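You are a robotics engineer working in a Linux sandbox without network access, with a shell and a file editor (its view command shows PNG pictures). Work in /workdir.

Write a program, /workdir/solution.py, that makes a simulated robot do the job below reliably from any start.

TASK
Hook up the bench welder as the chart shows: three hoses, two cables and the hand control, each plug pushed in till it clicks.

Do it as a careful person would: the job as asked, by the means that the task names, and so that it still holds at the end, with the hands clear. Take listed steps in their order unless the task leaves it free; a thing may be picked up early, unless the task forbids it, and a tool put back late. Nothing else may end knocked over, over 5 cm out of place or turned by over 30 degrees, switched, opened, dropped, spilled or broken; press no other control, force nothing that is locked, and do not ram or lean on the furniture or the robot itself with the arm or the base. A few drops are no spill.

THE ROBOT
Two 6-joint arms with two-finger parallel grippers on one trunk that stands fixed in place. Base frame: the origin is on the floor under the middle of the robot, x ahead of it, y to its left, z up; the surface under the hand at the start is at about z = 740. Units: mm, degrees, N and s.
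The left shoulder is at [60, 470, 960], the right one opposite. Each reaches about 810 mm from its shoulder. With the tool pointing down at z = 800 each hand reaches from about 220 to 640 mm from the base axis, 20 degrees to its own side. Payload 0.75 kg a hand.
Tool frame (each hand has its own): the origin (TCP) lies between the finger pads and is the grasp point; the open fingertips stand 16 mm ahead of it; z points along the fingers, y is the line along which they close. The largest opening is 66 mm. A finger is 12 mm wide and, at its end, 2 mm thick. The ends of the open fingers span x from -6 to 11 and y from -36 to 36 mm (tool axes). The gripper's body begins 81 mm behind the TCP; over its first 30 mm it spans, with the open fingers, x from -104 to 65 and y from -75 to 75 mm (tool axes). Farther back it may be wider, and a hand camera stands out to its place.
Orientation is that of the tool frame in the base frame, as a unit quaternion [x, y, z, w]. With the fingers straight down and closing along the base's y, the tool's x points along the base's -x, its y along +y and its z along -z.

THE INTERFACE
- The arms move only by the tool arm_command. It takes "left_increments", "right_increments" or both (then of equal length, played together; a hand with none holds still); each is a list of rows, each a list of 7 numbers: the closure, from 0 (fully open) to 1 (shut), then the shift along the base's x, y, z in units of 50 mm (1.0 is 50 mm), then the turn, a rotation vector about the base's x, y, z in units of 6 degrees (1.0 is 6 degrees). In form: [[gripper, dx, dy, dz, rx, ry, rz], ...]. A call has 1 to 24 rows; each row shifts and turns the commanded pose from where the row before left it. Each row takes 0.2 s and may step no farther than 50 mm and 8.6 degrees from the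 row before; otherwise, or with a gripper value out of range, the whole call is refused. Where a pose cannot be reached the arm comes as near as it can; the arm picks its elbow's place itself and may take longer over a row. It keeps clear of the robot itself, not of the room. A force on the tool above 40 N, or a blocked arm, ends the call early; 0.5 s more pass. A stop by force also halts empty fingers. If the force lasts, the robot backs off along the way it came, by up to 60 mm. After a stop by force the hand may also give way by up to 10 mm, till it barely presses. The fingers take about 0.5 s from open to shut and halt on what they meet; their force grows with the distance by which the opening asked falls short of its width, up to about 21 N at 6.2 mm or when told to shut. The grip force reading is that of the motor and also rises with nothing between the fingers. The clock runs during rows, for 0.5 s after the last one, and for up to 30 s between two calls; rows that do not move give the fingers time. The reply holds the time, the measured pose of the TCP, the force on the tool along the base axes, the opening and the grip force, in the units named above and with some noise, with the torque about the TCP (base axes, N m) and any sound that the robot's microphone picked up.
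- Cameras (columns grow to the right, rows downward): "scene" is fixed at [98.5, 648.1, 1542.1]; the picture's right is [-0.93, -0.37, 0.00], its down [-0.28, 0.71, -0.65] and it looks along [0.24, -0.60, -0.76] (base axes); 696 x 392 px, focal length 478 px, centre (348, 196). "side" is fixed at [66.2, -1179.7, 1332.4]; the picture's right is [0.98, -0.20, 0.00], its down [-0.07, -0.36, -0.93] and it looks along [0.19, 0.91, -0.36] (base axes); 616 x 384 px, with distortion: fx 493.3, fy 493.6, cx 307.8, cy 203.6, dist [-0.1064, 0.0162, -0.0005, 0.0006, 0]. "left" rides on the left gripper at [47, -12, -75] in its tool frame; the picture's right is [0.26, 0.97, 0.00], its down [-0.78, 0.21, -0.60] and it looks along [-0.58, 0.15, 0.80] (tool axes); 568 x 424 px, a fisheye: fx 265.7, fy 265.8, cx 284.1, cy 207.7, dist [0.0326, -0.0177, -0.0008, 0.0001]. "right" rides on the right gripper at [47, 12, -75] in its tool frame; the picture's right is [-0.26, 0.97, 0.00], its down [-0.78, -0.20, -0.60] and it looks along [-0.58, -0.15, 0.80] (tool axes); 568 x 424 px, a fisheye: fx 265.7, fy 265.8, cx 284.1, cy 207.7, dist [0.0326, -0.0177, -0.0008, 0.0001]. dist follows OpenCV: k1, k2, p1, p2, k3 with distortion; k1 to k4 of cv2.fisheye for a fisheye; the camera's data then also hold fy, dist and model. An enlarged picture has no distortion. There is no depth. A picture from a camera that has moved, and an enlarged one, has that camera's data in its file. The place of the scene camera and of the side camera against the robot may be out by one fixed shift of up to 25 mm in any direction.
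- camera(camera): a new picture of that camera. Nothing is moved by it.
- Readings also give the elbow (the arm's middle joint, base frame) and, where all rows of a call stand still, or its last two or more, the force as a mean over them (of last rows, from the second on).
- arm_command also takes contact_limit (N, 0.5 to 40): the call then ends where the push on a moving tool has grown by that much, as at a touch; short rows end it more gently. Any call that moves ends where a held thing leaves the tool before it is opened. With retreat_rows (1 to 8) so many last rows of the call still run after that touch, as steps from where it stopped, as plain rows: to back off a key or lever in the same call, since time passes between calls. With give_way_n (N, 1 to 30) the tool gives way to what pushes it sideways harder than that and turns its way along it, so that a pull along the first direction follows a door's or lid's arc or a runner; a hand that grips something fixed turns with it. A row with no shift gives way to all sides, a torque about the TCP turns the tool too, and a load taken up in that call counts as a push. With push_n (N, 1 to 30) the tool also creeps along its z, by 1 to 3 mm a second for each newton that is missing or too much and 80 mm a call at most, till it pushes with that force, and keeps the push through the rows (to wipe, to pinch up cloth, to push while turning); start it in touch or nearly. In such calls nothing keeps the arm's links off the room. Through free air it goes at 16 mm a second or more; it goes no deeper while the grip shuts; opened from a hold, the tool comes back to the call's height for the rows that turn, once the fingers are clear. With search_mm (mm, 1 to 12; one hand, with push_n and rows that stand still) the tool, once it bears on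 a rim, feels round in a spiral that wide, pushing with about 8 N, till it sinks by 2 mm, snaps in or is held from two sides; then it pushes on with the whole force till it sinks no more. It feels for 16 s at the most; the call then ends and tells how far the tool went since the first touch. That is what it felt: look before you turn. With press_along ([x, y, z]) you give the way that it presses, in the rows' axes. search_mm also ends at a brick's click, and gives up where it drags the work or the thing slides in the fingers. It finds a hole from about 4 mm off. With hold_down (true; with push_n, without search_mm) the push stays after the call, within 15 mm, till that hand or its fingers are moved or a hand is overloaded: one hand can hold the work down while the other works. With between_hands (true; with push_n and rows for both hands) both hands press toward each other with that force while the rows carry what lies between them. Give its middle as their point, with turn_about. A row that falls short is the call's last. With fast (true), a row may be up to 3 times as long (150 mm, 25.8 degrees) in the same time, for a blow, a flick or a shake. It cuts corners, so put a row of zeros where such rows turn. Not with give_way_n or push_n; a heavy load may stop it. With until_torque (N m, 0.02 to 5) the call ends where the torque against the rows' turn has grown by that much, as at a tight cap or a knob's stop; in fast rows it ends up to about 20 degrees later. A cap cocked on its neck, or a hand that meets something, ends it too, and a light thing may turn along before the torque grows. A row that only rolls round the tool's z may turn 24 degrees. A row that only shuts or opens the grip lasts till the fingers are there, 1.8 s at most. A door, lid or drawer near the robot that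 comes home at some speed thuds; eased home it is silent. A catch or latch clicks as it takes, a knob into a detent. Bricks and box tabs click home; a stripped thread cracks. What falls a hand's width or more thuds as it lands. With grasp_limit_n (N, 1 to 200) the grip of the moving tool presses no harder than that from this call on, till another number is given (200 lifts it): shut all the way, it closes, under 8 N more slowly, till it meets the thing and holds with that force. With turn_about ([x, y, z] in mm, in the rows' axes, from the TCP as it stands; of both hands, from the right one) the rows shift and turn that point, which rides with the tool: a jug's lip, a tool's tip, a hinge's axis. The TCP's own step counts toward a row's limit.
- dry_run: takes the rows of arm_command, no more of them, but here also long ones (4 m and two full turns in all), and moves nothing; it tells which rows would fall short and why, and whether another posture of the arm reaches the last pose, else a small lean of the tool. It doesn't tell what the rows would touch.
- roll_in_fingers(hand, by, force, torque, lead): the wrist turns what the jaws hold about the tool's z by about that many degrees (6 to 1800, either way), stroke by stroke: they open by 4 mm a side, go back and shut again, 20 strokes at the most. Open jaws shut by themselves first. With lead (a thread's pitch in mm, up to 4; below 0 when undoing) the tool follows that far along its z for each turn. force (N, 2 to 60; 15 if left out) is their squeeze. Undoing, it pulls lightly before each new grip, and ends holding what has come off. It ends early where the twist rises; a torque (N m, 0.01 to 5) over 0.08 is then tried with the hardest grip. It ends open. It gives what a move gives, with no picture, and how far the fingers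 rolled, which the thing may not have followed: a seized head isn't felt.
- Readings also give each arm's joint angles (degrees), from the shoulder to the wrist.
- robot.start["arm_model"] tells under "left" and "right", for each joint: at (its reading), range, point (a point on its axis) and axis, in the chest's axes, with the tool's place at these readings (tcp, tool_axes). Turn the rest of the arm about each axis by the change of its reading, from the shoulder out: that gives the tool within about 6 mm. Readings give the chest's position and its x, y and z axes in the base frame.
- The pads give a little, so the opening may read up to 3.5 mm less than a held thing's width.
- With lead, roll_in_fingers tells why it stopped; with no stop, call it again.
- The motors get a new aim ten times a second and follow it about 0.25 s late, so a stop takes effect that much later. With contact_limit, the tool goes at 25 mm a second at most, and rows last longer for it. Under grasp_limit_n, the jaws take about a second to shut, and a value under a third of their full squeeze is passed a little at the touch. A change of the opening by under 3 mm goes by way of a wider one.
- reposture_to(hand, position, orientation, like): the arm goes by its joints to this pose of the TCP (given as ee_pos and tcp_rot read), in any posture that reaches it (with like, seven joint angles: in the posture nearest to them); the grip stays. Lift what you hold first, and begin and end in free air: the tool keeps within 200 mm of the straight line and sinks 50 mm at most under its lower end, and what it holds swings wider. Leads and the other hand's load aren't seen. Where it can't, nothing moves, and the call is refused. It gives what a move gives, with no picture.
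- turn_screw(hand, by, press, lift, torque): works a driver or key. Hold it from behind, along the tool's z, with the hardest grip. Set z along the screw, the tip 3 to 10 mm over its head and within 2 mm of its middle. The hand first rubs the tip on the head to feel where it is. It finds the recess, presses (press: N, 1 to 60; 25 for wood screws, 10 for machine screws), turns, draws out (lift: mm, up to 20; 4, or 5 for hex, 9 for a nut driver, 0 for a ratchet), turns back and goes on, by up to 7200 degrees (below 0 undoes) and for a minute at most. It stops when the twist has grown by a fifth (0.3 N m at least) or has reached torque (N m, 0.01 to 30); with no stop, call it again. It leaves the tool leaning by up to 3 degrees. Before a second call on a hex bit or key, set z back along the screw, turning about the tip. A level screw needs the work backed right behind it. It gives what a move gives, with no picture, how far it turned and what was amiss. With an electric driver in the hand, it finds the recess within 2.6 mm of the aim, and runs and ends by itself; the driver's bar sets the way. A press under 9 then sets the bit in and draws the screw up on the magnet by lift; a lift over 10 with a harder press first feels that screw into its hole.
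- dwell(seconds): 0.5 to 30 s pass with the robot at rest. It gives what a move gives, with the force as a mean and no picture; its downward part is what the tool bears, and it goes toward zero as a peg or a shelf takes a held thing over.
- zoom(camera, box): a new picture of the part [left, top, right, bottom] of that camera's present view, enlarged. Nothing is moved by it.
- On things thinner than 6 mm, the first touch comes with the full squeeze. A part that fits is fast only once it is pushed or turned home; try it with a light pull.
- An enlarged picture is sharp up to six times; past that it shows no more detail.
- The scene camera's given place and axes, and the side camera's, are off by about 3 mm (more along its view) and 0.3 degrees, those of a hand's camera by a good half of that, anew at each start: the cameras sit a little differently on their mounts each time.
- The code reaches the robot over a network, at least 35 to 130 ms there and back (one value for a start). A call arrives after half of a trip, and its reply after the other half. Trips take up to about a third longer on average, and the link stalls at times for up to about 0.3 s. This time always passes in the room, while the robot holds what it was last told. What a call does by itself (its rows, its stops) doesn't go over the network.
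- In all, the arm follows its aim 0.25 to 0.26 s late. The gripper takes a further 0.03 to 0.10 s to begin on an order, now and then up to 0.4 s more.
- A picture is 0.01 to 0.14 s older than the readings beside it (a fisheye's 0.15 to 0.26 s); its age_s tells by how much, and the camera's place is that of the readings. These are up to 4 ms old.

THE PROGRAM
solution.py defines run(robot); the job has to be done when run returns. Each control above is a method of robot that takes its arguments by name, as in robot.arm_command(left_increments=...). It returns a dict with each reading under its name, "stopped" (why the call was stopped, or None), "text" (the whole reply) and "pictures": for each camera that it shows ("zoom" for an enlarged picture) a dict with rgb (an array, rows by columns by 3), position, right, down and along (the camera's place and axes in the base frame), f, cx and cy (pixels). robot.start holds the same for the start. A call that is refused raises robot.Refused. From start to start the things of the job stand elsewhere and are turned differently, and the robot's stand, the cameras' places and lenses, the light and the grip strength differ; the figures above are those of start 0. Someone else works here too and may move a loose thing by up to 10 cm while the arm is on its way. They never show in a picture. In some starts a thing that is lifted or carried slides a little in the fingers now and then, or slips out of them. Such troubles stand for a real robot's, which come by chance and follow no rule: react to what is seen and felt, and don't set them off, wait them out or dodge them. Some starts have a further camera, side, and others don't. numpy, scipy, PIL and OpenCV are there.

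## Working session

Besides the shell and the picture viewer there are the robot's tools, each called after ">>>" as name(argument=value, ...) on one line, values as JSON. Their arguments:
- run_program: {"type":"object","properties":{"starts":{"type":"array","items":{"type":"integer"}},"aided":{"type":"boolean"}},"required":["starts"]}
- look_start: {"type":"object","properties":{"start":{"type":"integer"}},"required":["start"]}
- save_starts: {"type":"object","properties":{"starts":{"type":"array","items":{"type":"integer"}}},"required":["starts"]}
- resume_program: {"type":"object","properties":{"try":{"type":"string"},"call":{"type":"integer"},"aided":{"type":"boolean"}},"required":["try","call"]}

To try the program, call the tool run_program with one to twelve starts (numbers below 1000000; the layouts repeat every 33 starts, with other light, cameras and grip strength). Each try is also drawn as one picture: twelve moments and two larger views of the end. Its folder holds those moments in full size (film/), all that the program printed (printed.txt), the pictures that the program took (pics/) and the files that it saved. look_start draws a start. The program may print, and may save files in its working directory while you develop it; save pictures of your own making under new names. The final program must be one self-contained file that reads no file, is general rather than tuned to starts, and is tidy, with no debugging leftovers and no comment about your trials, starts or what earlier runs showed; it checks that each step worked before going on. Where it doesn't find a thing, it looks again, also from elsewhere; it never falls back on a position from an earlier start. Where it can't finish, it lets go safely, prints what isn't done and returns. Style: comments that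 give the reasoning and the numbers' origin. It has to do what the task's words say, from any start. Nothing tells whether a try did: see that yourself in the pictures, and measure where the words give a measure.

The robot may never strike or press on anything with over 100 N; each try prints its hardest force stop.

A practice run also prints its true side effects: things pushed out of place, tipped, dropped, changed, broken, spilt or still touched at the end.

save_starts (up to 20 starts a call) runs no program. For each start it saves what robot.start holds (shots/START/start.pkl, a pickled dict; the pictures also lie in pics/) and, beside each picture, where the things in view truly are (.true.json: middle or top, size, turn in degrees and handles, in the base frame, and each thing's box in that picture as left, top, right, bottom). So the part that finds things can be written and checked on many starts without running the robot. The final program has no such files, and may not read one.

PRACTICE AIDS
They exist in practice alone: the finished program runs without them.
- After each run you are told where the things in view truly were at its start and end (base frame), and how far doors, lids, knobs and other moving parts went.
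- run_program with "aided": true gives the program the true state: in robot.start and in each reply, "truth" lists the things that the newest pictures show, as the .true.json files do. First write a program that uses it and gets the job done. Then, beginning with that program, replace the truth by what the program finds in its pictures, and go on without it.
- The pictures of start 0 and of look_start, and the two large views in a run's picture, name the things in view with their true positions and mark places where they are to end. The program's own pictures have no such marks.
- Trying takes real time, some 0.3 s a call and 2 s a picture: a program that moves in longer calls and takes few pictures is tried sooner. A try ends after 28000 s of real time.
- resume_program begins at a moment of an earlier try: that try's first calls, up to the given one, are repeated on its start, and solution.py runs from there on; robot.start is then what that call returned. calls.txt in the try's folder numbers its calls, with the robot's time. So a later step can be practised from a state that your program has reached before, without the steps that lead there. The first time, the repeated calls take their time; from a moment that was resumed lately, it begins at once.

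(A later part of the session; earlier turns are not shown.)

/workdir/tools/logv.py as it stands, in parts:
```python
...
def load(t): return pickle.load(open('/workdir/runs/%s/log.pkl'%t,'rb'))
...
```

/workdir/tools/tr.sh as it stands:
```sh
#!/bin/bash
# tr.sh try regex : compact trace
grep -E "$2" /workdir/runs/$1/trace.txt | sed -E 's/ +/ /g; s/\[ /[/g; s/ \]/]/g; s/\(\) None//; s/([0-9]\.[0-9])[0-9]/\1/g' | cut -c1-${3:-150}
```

>>> run_program(starts=[339,341,345,347,348,349,350,351,353,355,356,357])

```text
start 339: the program ran to its end; ended at 763 s after 419 calls; force stops 0; side effects: none; picture: runs/041_start339/film.png
truly, at the start (base frame, mm): blue hose middle [359.0, 271.0, 744.0]; blue plug middle [424.0, 350.0, 748.0], turned -79.0 degrees; blue plug middle [450.0, 223.0, 748.0], turned -79.0 degrees; red hose middle [313.0, 285.0, 744.0]; red plug middle [416.0, 423.0, 748.0], turned -84.0 degrees; red plug middle [444.0, 173.0, 748.0], turned -84.0 degrees; green hose middle [362.0, -42.0, 744.0]; green plug middle [397.0, 48.0, 747.0], turned -57.0 degrees; green plug middle [458.0, -47.0, 747.0], turned -57.0 degrees; black cable middle [303.0, 10.0, 744.0]; black plug middle [428.0, 116.0, 751.0], turned -94.0 degrees; black plug middle [411.0, -114.0, 751.0], turned -94.0 degrees; yellow cable middle [307.0, -279.0, 745.0]; yellow plug middle [408.0, -248.0, 751.0], turned -116.0 degrees; yellow plug middle [349.0, -372.0, 751.0], turned -115.0 degrees; grey lead middle [345.0, -171.0, 745.0]
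truly, at the end (base frame, mm): blue hose middle [415.0, 274.0, 790.0]; blue plug middle [481.0, 344.0, 795.0], turned -88.0 degrees; blue plug middle [506.0, 215.0, 795.0], turned -89.0 degrees; red hose middle [377.0, 276.0, 773.0]; red plug middle [479.0, 406.0, 795.0], turned -89.0 degrees; red plug middle [506.0, 155.0, 795.0], turned -90.0 degrees; green hose middle [428.0, -19.0, 791.0]; green plug middle [508.0, 35.0, 795.0], turned -90.0 degrees; green plug middle [504.0, -74.0, 795.0], turned -91.0 degrees; black cable middle [383.0, -15.0, 776.0]; black plug middle [503.0, 95.0, 795.0], turned -90.0 degrees; black plug middle [497.0, -131.0, 794.0], turned -91.0 degrees; yellow cable middle [422.0, -322.0, 788.0]; yellow plug middle [495.0, -248.0, 794.0], turned -91.0 degrees; yellow plug middle [503.0, -390.0, 795.0], turned -90.0 degrees; grey lead middle [372.0, -191.0, 768.0]
All eleven plugs have clicked and are still in.

start 341: the program ran to its end; ended at 704 s after 385 calls; force stops 0; side effects: none; picture: runs/041_start341/film.png
truly, at the start (base frame, mm): blue hose middle [356.0, 334.0, 744.0]; blue plug middle [433.0, 402.0, 748.0], turned -88.0 degrees; blue plug middle [438.0, 272.0, 748.0], turned -88.0 degrees; red hose middle [319.0, 332.0, 744.0]; red plug middle [440.0, 455.0, 748.0], turned -91.0 degrees; red plug middle [434.0, 203.0, 748.0], turned -91.0 degrees; green hose middle [329.0, 48.0, 744.0]; green plug middle [411.0, 96.0, 747.0], turned -96.0 degrees; green plug middle [400.0, -16.0, 747.0], turned -96.0 degrees; black cable middle [272.0, 43.0, 744.0]; black plug middle [394.0, 155.0, 751.0], turned -92.0 degrees; black plug middle [385.0, -76.0, 751.0], turned -92.0 degrees; yellow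 cable middle [288.0, -308.0, 747.0]; yellow plug middle [326.0, -231.0, 751.0], turned -72.0 degrees; yellow plug middle [375.0, -358.0, 751.0], turned -68.0 degrees; grey lead middle [298.0, -157.0, 745.0]
truly, at the end (base frame, mm): blue hose middle [420.0, 321.0, 791.0]; blue plug middle [494.0, 385.0, 795.0], turned -88.0 degrees; blue plug middle [507.0, 265.0, 795.0], turned -90.0 degrees; red hose middle [382.0, 321.0, 771.0]; red plug middle [491.0, 446.0, 795.0], turned -87.0 degrees; red plug middle [507.0, 205.0, 795.0], turned -90.0 degrees; green hose middle [425.0, 31.0, 791.0]; green plug middle [508.0, 85.0, 795.0], turned -90.0 degrees; green plug middle [496.0, -28.0, 795.0], turned -89.0 degrees; black cable middle [381.0, 31.0, 778.0]; black plug middle [503.0, 145.0, 795.0], turned -90.0 degrees; black plug middle [492.0, -86.0, 794.0], turned -89.0 degrees; yellow cable middle [434.0, -263.0, 793.0]; yellow plug middle [493.0, -202.0, 795.0], turned -90.0 degrees; yellow plug middle [503.0, -340.0, 795.0], turned -89.0 degrees; grey lead middle [373.0, -172.0, 768.0]
All eleven plugs have clicked and are still in.

start 345: the program ran to its end; ended at 682 s after 387 calls; force stops 0; side effects: none; picture: runs/041_start345/film.png
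truly, at the start (base frame, mm): blue hose middle [422.0, 401.0, 744.0]; blue plug middle [479.0, 487.0, 748.0], turned -73.0 degrees; blue plug middle [518.0, 363.0, 748.0], turned -73.0 degrees; red hose middle [356.0, 384.0, 744.0]; red plug middle [432.0, 539.0, 748.0], turned -73.0 degrees; red plug middle [506.0, 298.0, 748.0], turned -73.0 degrees; green hose middle [428.0, 167.0, 744.0]; green plug middle [520.0, 193.0, 747.0], turned -110.0 degrees; green plug middle [480.0, 88.0, 747.0], turned -110.0 degrees; black cable middle [341.0, 141.0, 744.0]; black plug middle [466.0, 248.0, 751.0], turned -94.0 degrees; black plug middle [450.0, 18.0, 751.0], turned -94.0 degrees; yellow cable middle [360.0, -114.0, 745.0]; yellow plug middle [460.0, -82.0, 751.0], turned -113.0 degrees; yellow plug middle [407.0, -210.0, 751.0], turned -112.0 degrees; grey lead middle [371.0, -32.0, 745.0]
truly, at the end (base frame, mm): blue hose middle [468.0, 420.0, 791.0]; blue plug middle [540.0, 491.0, 795.0], turned -80.0 degrees; blue plug middle [557.0, 365.0, 795.0], turned -90.0 degrees; red hose middle [427.0, 418.0, 771.0]; red plug middle [530.0, 552.0, 795.0], turned -80.0 degrees; red plug middle [557.0, 305.0, 795.0], turned -90.0 degrees; green hose middle [484.0, 131.0, 790.0]; green plug middle [558.0, 185.0, 795.0], turned -90.0 degrees; green plug middle [565.0, 69.0, 795.0], turned -99.0 degrees; black cable middle [434.0, 137.0, 777.0]; black plug middle [552.0, 245.0, 795.0], turned -90.0 degrees; black plug middle [550.0, 13.0, 795.0], turned -99.0 degrees; yellow cable middle [464.0, -166.0, 788.0]; yellow plug middle [531.0, -102.0, 795.0], turned -99.0 degrees; yellow plug middle [553.0, -240.0, 795.0], turned -90.0 degrees; grey lead middle [420.0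, -50.0, 768.0]
All eleven plugs have clicked and are still in.

start 347: the program ran to its end; ended at 731 s after 395 calls; force stops 0; side effects: none; picture: runs/041_start347/film.png
truly, at the start (base frame, mm): blue hose middle [395.0, 339.0, 744.0]; blue plug middle [461.0, 417.0, 748.0], turned -79.0 degrees; blue plug middle [485.0, 290.0, 748.0], turned -79.0 degrees; red hose middle [296.0, 325.0, 744.0]; red plug middle [409.0, 455.0, 748.0], turned -88.0 degrees; red plug middle [419.0, 204.0, 748.0], turned -88.0 degrees; green hose middle [380.0, 34.0, 744.0]; green plug middle [467.0, 75.0, 747.0], turned -101.0 degrees; green plug middle [445.0, -36.0, 747.0], turned -101.0 degrees; black cable middle [303.0, 7.0, 744.0]; black plug middle [400.0, 140.0, 751.0], turned -81.0 degrees; black plug middle [438.0, -88.0, 751.0], turned -81.0 degrees; yellow cable middle [371.0, -255.0, 745.0]; yellow plug middle [471.0, -243.0, 751.0], turned -120.0 degrees; yellow plug middle [402.0, -363.0, 751.0], turned -120.0 degrees; grey lead middle [376.0, -154.0, 745.0]
truly, at the end (base frame, mm): blue hose middle [502.0, 329.0, 794.0]; blue plug middle [606.0, 389.0, 795.0], turned -77.0 degrees; blue plug middle [557.0, 265.0, 795.0], turned -91.0 degrees; red hose middle [457.0, 324.0, 770.0]; red plug middle [591.0, 449.0, 795.0], turned -76.0 degrees; red plug middle [557.0, 205.0, 795.0], turned -90.0 degrees; green hose middle [480.0, 29.0, 790.0]; green plug middle [558.0, 85.0, 795.0], turned -90.0 degrees; green plug middle [557.0, -28.0, 795.0], turned -90.0 degrees; black cable middle [437.0, 30.0, 778.0]; black plug middle [553.0, 145.0, 795.0], turned -90.0 degrees; black plug middle [553.0, -86.0, 795.0], turned -90.0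 degrees; yellow cable middle [473.0, -261.0, 790.0]; yellow plug middle [553.0, -202.0, 795.0], turned -90.0 degrees; yellow plug middle [553.0, -340.0, 795.0], turned -90.0 degrees; grey lead middle [433.0, -168.0, 768.0]
All eleven plugs have clicked and are still in.

start 348: the program ran to its end; ended at 746 s after 415 calls; force stops 0; side effects: none; picture: runs/041_start348/film.png
truly, at the start (base frame, mm): blue hose middle [364.0, 356.0, 744.0]; blue plug middle [467.0, 363.0, 748.0], turned -126.0 degrees; blue plug middle [391.0, 257.0, 748.0], turned -126.0 degrees; red hose middle [310.0, 298.0, 744.0]; red plug middle [364.0, 462.0, 748.0], turned -65.0 degrees; red plug middle [470.0, 234.0, 748.0], turned -65.0 degrees; green hose middle [313.0, 43.0, 744.0]; green plug middle [396.0, 91.0, 747.0], turned -96.0 degrees; green plug middle [384.0, -21.0, 747.0], turned -96.0 degrees; black cable middle [286.0, 37.0, 744.0]; black plug middle [413.0, 142.0, 751.0], turned -95.0 degrees; black plug middle [393.0, -88.0, 751.0], turned -95.0 degrees; yellow cable middle [288.0, -266.0, 745.0]; yellow plug middle [372.0, -224.0, 751.0], turned -97.0 degrees; yellow plug middle [355.0, -361.0, 751.0], turned -98.0 degrees; grey lead middle [268.0, -205.0, 745.0]
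truly, at the end (base frame, mm): blue hose middle [429.0, 330.0, 791.0]; blue plug middle [511.0, 396.0, 795.0], turned -87.0 degrees; blue plug middle [507.0, 265.0, 795.0], turned -90.0 degrees; red hose middle [392.0, 330.0, 772.0]; red plug middle [507.0, 458.0, 795.0], turned -87.0 degrees; red plug middle [507.0, 205.0, 795.0], turned -90.0 degrees; green hose middle [417.0, 35.0, 791.0]; green plug middle [508.0, 85.0, 795.0], turned -90.0 degrees; green plug middle [480.0, -29.0, 795.0], turned -94.0 degrees; black cable middle [371.0, 37.0, 779.0]; black plug middle [502.0, 145.0, 795.0], turned -90.0 degrees; black plug middle [471.0, -87.0, 795.0], turned -94.0 degrees; yellow cable middle [406.0, -260.0, 790.0]; yellow plug middle [464.0, -203.0, 795.0], turned -93.0 degrees; yellow plug middle [503.0, -340.0, 795.0], turned -90.0 degrees; grey lead middle [357.0, -187.0, 767.0]
All eleven plugs have clicked and are still in.

start 349: the program ran to its end; ended at 758 s after 403 calls; force stops 0; side effects: none; picture: runs/041_start349/film.png
truly, at the start (base frame, mm): blue hose middle [390.0, 130.0, 744.0]; blue plug middle [473.0, 193.0, 748.0], turned -90.0 degrees; blue plug middle [467.0, 65.0, 748.0], turned -90.0 degrees; red hose middle [332.0, 221.0, 745.0]; red plug middle [409.0, 370.0, 748.0], turned -74.0 degrees; red plug middle [483.0, 141.0, 748.0], turned -72.0 degrees; green hose middle [326.0, -73.0, 744.0]; green plug middle [405.0, -18.0, 747.0], turned -91.0 degrees; green plug middle [402.0, -131.0, 747.0], turned -91.0 degrees; black cable middle [272.0, -90.0, 744.0]; black plug middle [357.0, 50.0, 751.0], turned -76.0 degrees; black plug middle [414.0, -173.0, 751.0], turned -76.0 degrees; yellow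 cable middle [353.0, -357.0, 745.0]; yellow plug middle [441.0, -295.0, 751.0], turned -95.0 degrees; yellow plug middle [429.0, -433.0, 751.0], turned -95.0 degrees; grey lead middle [296.0, -264.0, 745.0]
truly, at the end (base frame, mm): blue hose middle [434.0, 237.0, 791.0]; blue plug middle [516.0, 303.0, 795.0], turned -92.0 degrees; blue plug middle [508.0, 165.0, 795.0], turned -90.0 degrees; red hose middle [400.0, 239.0, 774.0]; red plug middle [520.0, 365.0, 795.0], turned -92.0 degrees; red plug middle [508.0, 105.0, 795.0], turned -90.0 degrees; green hose middle [420.0, -70.0, 791.0]; green plug middle [508.0, -15.0, 795.0], turned -90.0 degrees; green plug middle [484.0, -133.0, 795.0], turned -90.0 degrees; black cable middle [375.0, -69.0, 779.0]; black plug middle [503.0, 45.0, 795.0], turned -90.0 degrees; black plug middle [478.0, -192.0, 794.0], turned -90.0 degrees; yellow cable middle [409.0, -376.0, 788.0]; yellow plug middle [479.0, -307.0, 795.0], turned -90.0 degrees; yellow plug middle [503.0, -440.0, 795.0], turned -90.0 degrees; grey lead middle [361.0, -276.0, 768.0]
All eleven plugs have clicked and are still in.

start 350: the program ran to its end; ended at 700 s after 382 calls; force stops 0; side effects: none; picture: runs/041_start350/film.png
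truly, at the start (base frame, mm): blue hose middle [371.0, 443.0, 744.0]; blue plug middle [451.0, 508.0, 748.0], turned -90.0 degrees; blue plug middle [450.0, 378.0, 748.0], turned -90.0 degrees; red hose middle [333.0, 420.0, 744.0]; red plug middle [441.0, 554.0, 748.0], turned -86.0 degrees; red plug middle [460.0, 303.0, 748.0], turned -86.0 degrees; green hose middle [376.0, 50.0, 750.0]; green plug middle [425.0, 135.0, 747.0], turned -68.0 degrees; green plug middle [467.0, 31.0, 747.0], turned -68.0 degrees; black cable middle [274.0, 149.0, 745.0]; black plug middle [402.0, 253.0, 751.0], turned -95.0 degrees; black plug middle [381.0, 23.0, 751.0], turned -95.0 degrees; yellow cable middle [289.0, -165.0, 746.0]; yellow plug middle [353.0, -90.0, 751.0], turned -96.0 degrees; yellow plug middle [339.0, -227.0, 751.0], turned -95.0 degrees; grey lead middle [316.0, -73.0, 745.0]
truly, at the end (base frame, mm): blue hose middle [425.0, 419.0, 791.0]; blue plug middle [507.0, 483.0, 795.0], turned -82.0 degrees; blue plug middle [508.0, 365.0, 795.0], turned -89.0 degrees; red hose middle [384.0, 419.0, 771.0]; red plug middle [499.0, 544.0, 795.0], turned -82.0 degrees; red plug middle [507.0, 305.0, 795.0], turned -91.0 degrees; green hose middle [431.0, 124.0, 796.0]; green plug middle [508.0, 185.0, 795.0], turned -90.0 degrees; green plug middle [509.0, 73.0, 795.0], turned -89.0 degrees; black cable middle [388.0, 130.0, 780.0]; black plug middle [503.0, 245.0, 795.0], turned -90.0 degrees; black plug middle [505.0, 15.0, 795.0], turned -89.0 degrees; yellow cable middle [449.0, -181.0, 789.0]; yellow plug middle [508.0, -100.0, 795.0], turned -90.0 degrees; yellow plug middle [503.0, -240.0, 795.0], turned -90.0 degrees; grey lead middle [389.0, -77.0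, 768.0]
All eleven plugs have clicked and are still in.

start 351: the program ran to its end; ended at 702 s after 389 calls; force stops 0; side effects: none; picture: runs/041_start351/film.png
truly, at the start (base frame, mm): blue hose middle [384.0, 346.0, 744.0]; blue plug middle [464.0, 410.0, 748.0], turned -91.0 degrees; blue plug middle [463.0, 280.0, 748.0], turned -91.0 degrees; red hose middle [321.0, 287.0, 744.0]; red plug middle [383.0, 448.0, 748.0], turned -68.0 degrees; red plug middle [478.0, 215.0, 748.0], turned -68.0 degrees; green hose middle [448.0, 55.0, 744.0]; green plug middle [539.0, 84.0, 747.0], turned -108.0 degrees; green plug middle [503.0, -23.0, 747.0], turned -108.0 degrees; black cable middle [333.0, 63.0, 744.0]; black plug middle [470.0, 153.0, 751.0], turned -101.0 degrees; black plug middle [425.0, -74.0, 751.0], turned -101.0 degrees; yellow cable middle [399.0, -280.0, 745.0]; yellow plug middle [492.0, -226.0, 751.0], turned -100.0 degrees; yellow plug middle [468.0, -362.0, 751.0], turned -100.0 degrees; grey lead middle [336.0, -178.0, 745.0]
truly, at the end (base frame, mm): blue hose middle [477.0, 321.0, 791.0]; blue plug middle [561.0, 386.0, 795.0], turned -80.0 degrees; blue plug middle [556.0, 265.0, 795.0], turned -90.0 degrees; red hose middle [435.0, 317.0, 773.0]; red plug middle [549.0, 446.0, 795.0], turned -79.0 degrees; red plug middle [558.0, 205.0, 795.0], turned -90.0 degrees; green hose middle [479.0, 27.0, 791.0]; green plug middle [559.0, 85.0, 795.0], turned -90.0 degrees; green plug middle [552.0, -37.0, 795.0], turned -92.0 degrees; black cable middle [434.0, 29.0, 779.0]; black plug middle [554.0, 145.0, 795.0], turned -90.0 degrees; black plug middle [546.0, -95.0, 795.0], turned -92.0 degrees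; yellow cable middle [464.0, -275.0, 789.0]; yellow plug middle [540.0, -211.0, 795.0], turned -93.0 degrees; yellow plug middle [553.0, -340.0, 795.0], turned -90.0 degrees; grey lead middle [426.0, -184.0, 768.0]
All eleven plugs have clicked and are still in.

start 353: the program ran to its end; ended at 677 s after 389 calls; force stops 0; side effects: none; picture: runs/041_start353/film.png
truly, at the start (base frame, mm): blue hose middle [363.0, 218.0, 744.0]; blue plug middle [438.0, 288.0, 748.0], turned -86.0 degrees; blue plug middle [447.0, 159.0, 748.0], turned -86.0 degrees; red hose middle [275.0, 251.0, 744.0]; red plug middle [401.0, 369.0, 748.0], turned -94.0 degrees; red plug middle [385.0, 117.0, 748.0], turned -94.0 degrees; green hose middle [336.0, -56.0, 744.0]; green plug middle [419.0, -7.0, 747.0], turned -96.0 degrees; green plug middle [408.0, -119.0, 747.0], turned -96.0 degrees; black cable middle [303.0, -32.0, 744.0]; black plug middle [442.0, 56.0, 751.0], turned -102.0 degrees; black plug middle [393.0, -169.0, 751.0], turned -102.0 degrees; yellow cable middle [336.0, -374.0, 745.0]; yellow plug middle [424.0, -313.0, 751.0], turned -96.0 degrees; yellow plug middle [411.0, -451.0, 751.0], turned -96.0 degrees; grey lead middle [305.0, -249.0, 745.0]
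truly, at the end (base frame, mm): blue hose middle [423.0, 224.0, 792.0]; blue plug middle [498.0, 300.0, 795.0], turned -76.0 degrees; blue plug middle [507.0, 165.0, 795.0], turned -90.0 degrees; red hose middle [379.0, 221.0, 770.0]; red plug middle [483.0, 360.0, 795.0], turned -76.0 degrees; red plug middle [506.0, 105.0, 795.0], turned -90.0 degrees; green hose middle [417.0, -62.0, 790.0]; green plug middle [508.0, -15.0, 795.0], turned -90.0 degrees; green plug middle [481.0, -124.0, 795.0], turned -94.0 degrees; black cable middle [371.0, -60.0, 777.0]; black plug middle [503.0, 45.0, 795.0], turned -90.0 degrees; black plug middle [472.0, -181.0, 794.0], turned -93.0 degrees; yellow cable middle [404.0, -371.0, 787.0]; yellow plug middle [463.0, -298.0, 795.0], turned -93.0 degrees; yellow plug middle [503.0, -440.0, 795.0], turned -91.0 degrees; grey lead middle [349.0, -258.0, 768.0]
All eleven plugs have clicked and are still in.

start 355: the program ran to its end; ended at 693 s after 385 calls; force stops 0; side effects: none; picture: runs/041_start355/film.png
truly, at the start (base frame, mm): blue hose middle [300.0, 266.0, 744.0]; blue plug middle [399.0, 295.0, 748.0], turned -113.0 degrees; blue plug middle [348.0, 175.0, 748.0], turned -113.0 degrees; red hose middle [262.0, 236.0, 744.0]; red plug middle [372.0, 369.0, 748.0], turned -87.0 degrees; red plug middle [387.0, 117.0, 748.0], turned -87.0 degrees; green hose middle [370.0, -44.0, 744.0]; green plug middle [452.0, 6.0, 747.0], turned -95.0 degrees; green plug middle [442.0, -107.0, 747.0], turned -95.0 degrees; black cable middle [316.0, -67.0, 744.0]; black plug middle [422.0, 59.0, 751.0], turned -85.0 degrees; black plug middle [444.0, -172.0, 751.0], turned -85.0 degrees;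 yellow cable middle [310.0, -383.0, 745.0]; yellow plug middle [400.0, -325.0, 751.0], turned -97.0 degrees; yellow plug middle [383.0, -462.0, 751.0], turned -97.0 degrees; grey lead middle [295.0, -285.0, 745.0]
truly, at the end (base frame, mm): blue hose middle [417.0, 223.0, 790.0]; blue plug middle [487.0, 295.0, 795.0], turned -83.0 degrees; blue plug middle [507.0, 165.0, 795.0], turned -90.0 degrees; red hose middle [377.0, 222.0, 772.0]; red plug middle [479.0, 357.0, 795.0], turned -82.0 degrees; red plug middle [507.0, 105.0, 795.0], turned -90.0 degrees; green hose middle [429.0, -70.0, 791.0]; green plug middle [508.0, -15.0, 795.0], turned -90.0 degrees; green plug middle [505.0, -130.0, 795.0], turned -94.0 degrees; black cable middle [383.0, -67.0, 778.0]; black plug middle [503.0, 45.0, 795.0], turned -91.0 degrees; black plug middle [496.0, -188.0, 795.0], turned -94.0 degrees; yellow cable middle [414.0, -371.0, 789.0]; yellow plug middle [488.0, -304.0, 795.0], turned -94.0 degrees; yellow plug middle [502.0, -440.0, 795.0], turned -90.0 degrees; grey lead middle [377.0, -280.0, 768.0]
All eleven plugs have clicked and are still in.

start 356: the program ran to its end; ended at 722 s after 381 calls; force stops 0; side effects: none; picture: runs/041_start356/film.png
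truly, at the start (base frame, mm): blue hose middle [378.0, 390.0, 744.0]; blue plug middle [427.0, 480.0, 748.0], turned -68.0 degrees; blue plug middle [477.0, 360.0, 748.0], turned -68.0 degrees; red hose middle [319.0, 485.0, 744.0]; red plug middle [479.0, 550.0, 748.0], turned -115.0 degrees; red plug middle [373.0, 321.0, 748.0], turned -115.0 degrees; green hose middle [364.0, 166.0, 744.0]; green plug middle [452.0, 204.0, 747.0], turned -102.0 degrees; green plug middle [428.0, 94.0, 747.0], turned -102.0 degrees; black cable middle [352.0, 126.0, 744.0]; black plug middle [463.0, 247.0, 751.0], turned -87.0 degrees; black plug middle [476.0, 16.0, 751.0], turned -87.0 degrees; yellow cable middle [346.0, -151.0, 745.0]; yellow plug middle [407.0, -65.0, 751.0], turned -88.0 degrees; yellow plug middle [411.0, -203.0, 751.0], turned -88.0 degrees; grey lead middle [380.0, -56.0, 745.0]
truly, at the end (base frame, mm): blue hose middle [466.0, 420.0, 790.0]; blue plug middle [537.0, 484.0, 795.0], turned -88.0 degrees; blue plug middle [557.0, 365.0, 795.0], turned -90.0 degrees; red hose middle [428.0, 421.0, 772.0]; red plug middle [535.0, 546.0, 795.0], turned -87.0 degrees; red plug middle [557.0, 305.0, 795.0], turned -91.0 degrees; green hose middle [484.0, 127.0, 791.0]; green plug middle [557.0, 185.0, 795.0], turned -90.0 degrees; green plug middle [564.0, 71.0, 795.0], turned -89.0 degrees; black cable middle [441.0, 129.0, 778.0]; black plug middle [553.0, 245.0, 795.0], turned -91.0 degrees; black plug middle [560.0, 13.0, 795.0], turned -89.0 degrees; yellow cable middle [491.0, -186.0, 788.0]; yellow plug middle [560.0, -103.0, 795.0], turned -90.0 degrees; yellow plug middle [553.0, -241.0, 795.0], turned -89.0 degrees; grey lead middle [440.0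, -73.0, 768.0]
All eleven plugs have clicked and are still in.

start 357: the program ran to its end; ended at 649 s after 382 calls; force stops 0; side effects: none; picture: runs/041_start357/film.png
truly, at the start (base frame, mm): blue hose middle [422.0, 343.0, 744.0]; blue plug middle [471.0, 434.0, 748.0], turned -67.0 degrees; blue plug middle [521.0, 314.0, 748.0], turned -67.0 degrees; red hose middle [293.0, 351.0, 744.0]; red plug middle [387.0, 496.0, 748.0], turned -80.0 degrees; red plug middle [431.0, 248.0, 748.0], turned -80.0 degrees; green hose middle [389.0, 105.0, 744.0]; green plug middle [471.0, 155.0, 747.0], turned -95.0 degrees; green plug middle [462.0, 42.0, 747.0], turned -95.0 degrees; black cable middle [351.0, 62.0, 744.0]; black plug middle [442.0, 200.0, 751.0], turned -78.0 degrees; black plug middle [491.0, -26.0, 751.0], turned -78.0 degrees; yellow cable middle [385.0, -292.0, 745.0]; yellow plug middle [433.0, -196.0, 751.0], turned -67.0 degrees; yellow plug middle [488.0, -323.0, 751.0], turned -67.0 degrees; grey lead middle [350.0, -103.0, 745.0]
truly, at the end (base frame, mm): blue hose middle [471.0, 373.0, 791.0]; blue plug middle [545.0, 448.0, 795.0], turned -78.0 degrees; blue plug middle [557.0, 315.0, 795.0], turned -90.0 degrees; red hose middle [428.0, 370.0, 770.0]; red plug middle [531.0, 508.0, 795.0], turned -78.0 degrees; red plug middle [558.0, 255.0, 795.0], turned -90.0 degrees; green hose middle [470.0, 85.0, 792.0]; green plug middle [558.0, 135.0, 795.0], turned -90.0 degrees; green plug middle [535.0, 25.0, 795.0], turned -90.0 degrees; black cable middle [425.0, 86.0, 778.0]; black plug middle [553.0, 195.0, 795.0], turned -90.0 degrees; black plug middle [529.0, -33.0, 794.0], turned -90.0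 degrees; yellow cable middle [459.0, -222.0, 788.0]; yellow plug middle [529.0, -149.0, 795.0], turned -90.0 degrees; yellow plug middle [552.0, -290.0, 795.0], turned -90.0 degrees; grey lead middle [410.0, -116.0, 767.0]
All eleven plugs have clicked and are still in.
```

```bash
cd /workdir; for s in 339 341 345 347 348 349 350 351 353 355 356 357; do echo "== $s"; tools/tr.sh 041_start$s 'SETBACK|OVER|EVENT.*(pop|thud|stopped|force|left)' 130; grep -c bench runs/041_start$s/trace.txt; done
```

```text
== 339
c159 p34 EVENT thud stopped in row 9 (left hand): the held thing left the tool; the commanded pose is now the measured one
c159 p34 SETBACK the arm was stopped
c302 p59 EVENT None stopped in row 1 (right hand): the held thing left the tool; the commanded pose is now the measured one
c302 p59 SETBACK the arm was stopped
1
== 341
1
== 345
1
== 347
1
== 348
c35 p13 OVER red HOT [485.6 236.9 746.9] 248.1 -1.0
1
== 349
c35 p13 OVER red HOT [486.9 145.0 745.6] 65.7 -1.0
1
== 350
1
== 351
1
== 353
1
== 355
1
== 356
1
== 357
1
```

View /workdir/runs/041_start339/film.png

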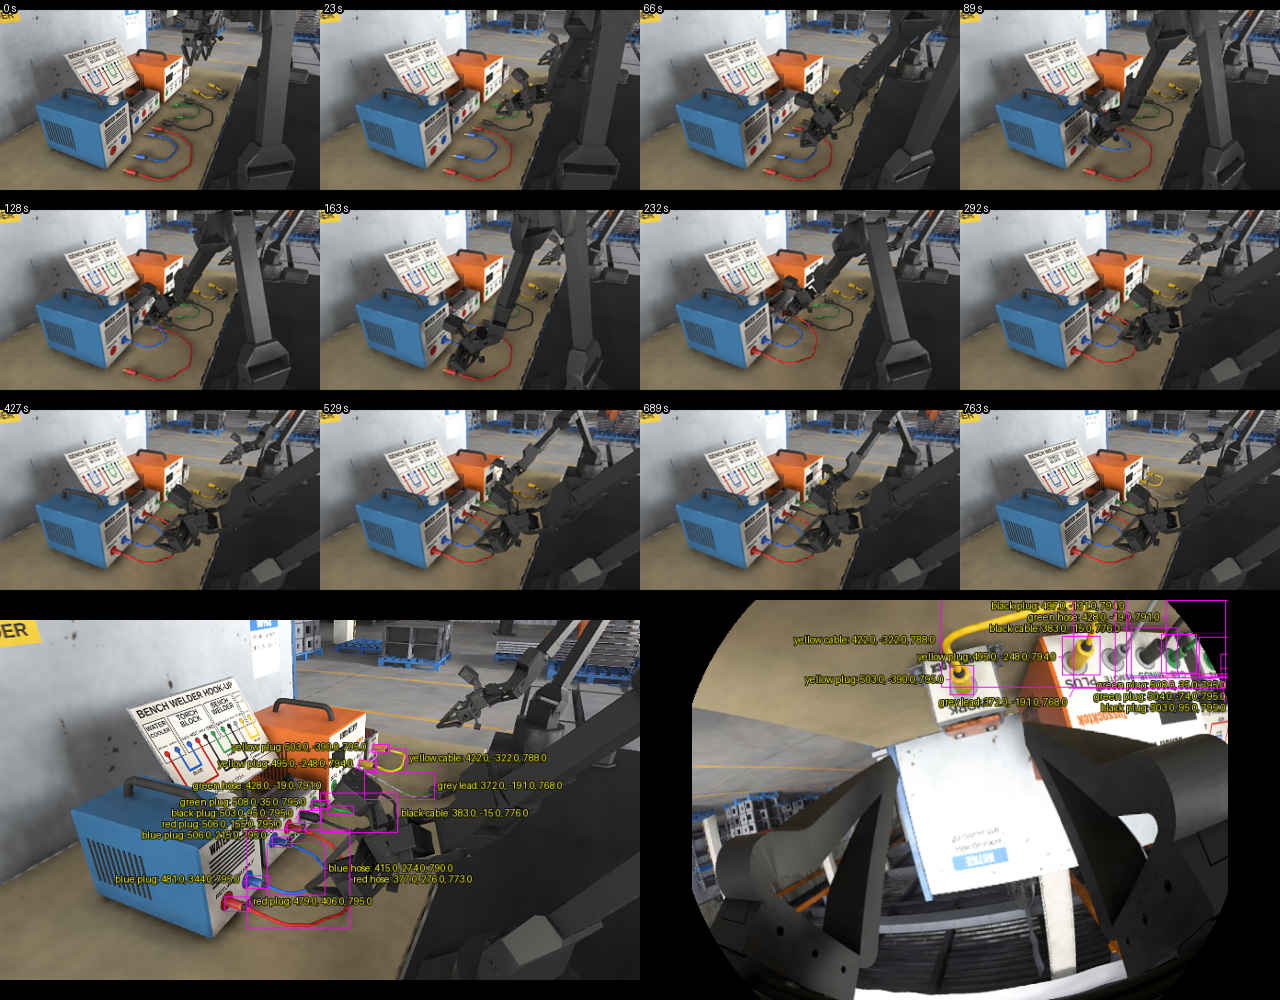

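```bash
cd /workdir && ls shots | tr '\n' ' '; echo; ls shots/0 shots/0/pics; cat shots/0/pics/*scene.true.json | head -c 2500
```

```text
0 1 10 11 12 13 14 15 16 17 18 19 2 20 21 22 23 24 25 26 27 28 29 3 30 31 32 4 5 6 7 8 9 
shots/0:
pics
start.pkl

shots/0/pics:
000_left.json
000_left.png
000_left.true.json
000_right.json
000_right.png
000_right.true.json
000_scene.json
000_scene.png
000_scene.true.json
000_side.json
000_side.png
000_side.true.json
{"time_s": 0.0, "things": [{"name": "blue hose", "centre": [330.0, 251.0, 744.0], "corners": [[395.0, 198.0, 748.0], [368.0, 325.0, 748.0], [307.0, 295.0, 743.0], [333.0, 198.0, 743.0]], "top_z": 748.0, "box": [278, 254, 337, 321]}, {"name": "blue plug", "centre": [395.0, 331.0, 748.0], "size": [16.0, 16.0, 57.0], "yaw": -78.0, "tilt": 90, "foot_top_z": [740.0, 756.0], "box": [248, 307, 280, 319]}, {"name": "blue plug", "centre": [422.0, 204.0, 748.0], "size": [16.0, 16.0, 57.0], "yaw": -78.0, "tilt": 90, "foot_top_z": [740.0, 756.0], "box": [268, 248, 297, 258]}, {"name": "red hose", "centre": [271.0, 234.0, 744.0], "corners": [[389.0, 133.0, 748.0], [329.0, 378.0, 748.0], [236.0, 329.0, 743.0], [265.0, 145.0, 743.0]], "top_z": 748.0, "box": [285, 230, 379, 356]}, {"name": "red plug", "centre": [356.0, 385.0, 748.0], "size": [16.0, 16.0, 57.0], "yaw": -76.0, "tilt": 90, "foot_top_z": [740.0, 756.0], "box": [252, 342, 286, 354]}, {"name": "red plug", "centre": [416.0, 140.0, 748.0], "size": [16.0, 16.0, 57.0], "yaw": -76.0, "tilt": 90, "foot_top_z": [740.0, 756.0], "box": [285, 225, 313, 234]}, {"name": "green hose", "centre": [314.0, -14.0, 744.0], "corners": [[364.0, -71.0, 747.0], [366.0, 42.0, 747.0], [304.0, 32.0, 743.0], [292.0, -50.0, 743.0]], "top_z": 747.0, "box": [340, 166, 384, 210]}, {"name": "green plug", "centre":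 [392.0, 41.0, 747.0], "size": [15.0, 15.0, 55.0], "yaw": -91.0, "tilt": 90, "foot_top_z": [740.0, 755.0], "box": [317, 194, 341, 204]}, {"name": "green plug", "centre": [391.0, -72.0, 747.0], "size": [15.0, 15.0, 55.0], "yaw": -91.0, "tilt": 90, "foot_top_z": [740.0, 755.0], "box": [338, 159, 360, 169]}, {"name": "black cable", "centre": [239.0, -51.0, 744.0], "corners": [[341.0, -151.0, 751.0], [303.0, 77.0, 751.0], [212.0, 40.0, 744.0], [235.0, -143.0, 744.0]], "top_z": 751.0, "box": [362, 145, 392, 229]}, {"name": "black plug", "centre": [336.0, 83.0, 751.0], "size": [22.0, 22.0, 69.0], "yaw": -80.0, "tilt": 90, "foot_top_z": [740.0, 762.0], "box": [329, 213, 362, 226]}, {"name": "black plug", "centre": [374.0, -145.0, 751.0], "size": [22.0, 22.0, 69.0], "yaw": -80.0, "tilt": 90, "foot_top_z": [740.0, 762.0], "box": [352, 138, 381, 150]}, {"name": "yellow cable", "centre": [299.0, -366.0, 745.0], "corners": [[364.0, -420.0, 751.0], [328.0, -287.0, 751.0], [277.0, -312.0, 744.0], [307.0, -424.0, 744.0]], "top_z": 751.0, "box": [415, 81, 434, 109]}, {"name": "yellow plug", "centre": [360.0, -278.0, 751.0], "size": [22.0, 22.0, 69.0
```

```bash
cd /workdir && cat > tools/chart.py <<'EOF'
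import json, cv2, numpy as np
tiles=[]
for s in range(33):
    d=f'shots/{s}/pics/000_scene'
    im=cv2.imread(d+'.png'); cam=json.load(open(d+'.json'))
    if s==0: print(cam)
    import pickle
    st=pickle.load(open(f'shots/{s}/start.pkl','rb'))['pictures']['scene']
    # torch block plugs y tells roughly where the chart is: use white blob search
    hsv=cv2.cvtColor(im,cv2.COLOR_BGR2HSV)
    P=np.array([640,100,960.])-st['position']
    c=np.array([P@st['right'],P@st['down'],P@st['along']])
    u,v=st['cx']+st['f']*c[0]/c[2], st['cy']+st['f']*c[1]/c[2]
    t=cv2.getRectSubPix(im,(200,150),(float(u),float(v)))
    t=cv2.resize(t,None,fx=1.6,fy=1.6,interpolation=cv2.INTER_CUBIC)
    cv2.putText(t,str(s),(3,18),0,0.6,(0,0,255),2)
    tiles.append(t)
tiles+= [np.zeros_like(tiles[0])]*3
cv2.imwrite('v/charts.png',np.vstack([np.hstack(tiles[i:i+6]) for i in range(0,36,6)]))
EOF
python3 tools/chart.py
```

```text
{'position': [98.5, 648.1, 1542.1], 'right': [-0.9295, -0.3689, 0.0], 'down': [-0.2816, 0.7094, -0.6461], 'along': [0.2383, -0.6005, -0.7632], 'f': 477.7, 'cx': 348.0, 'cy': 196.0, 'age_s': 0.035}
```

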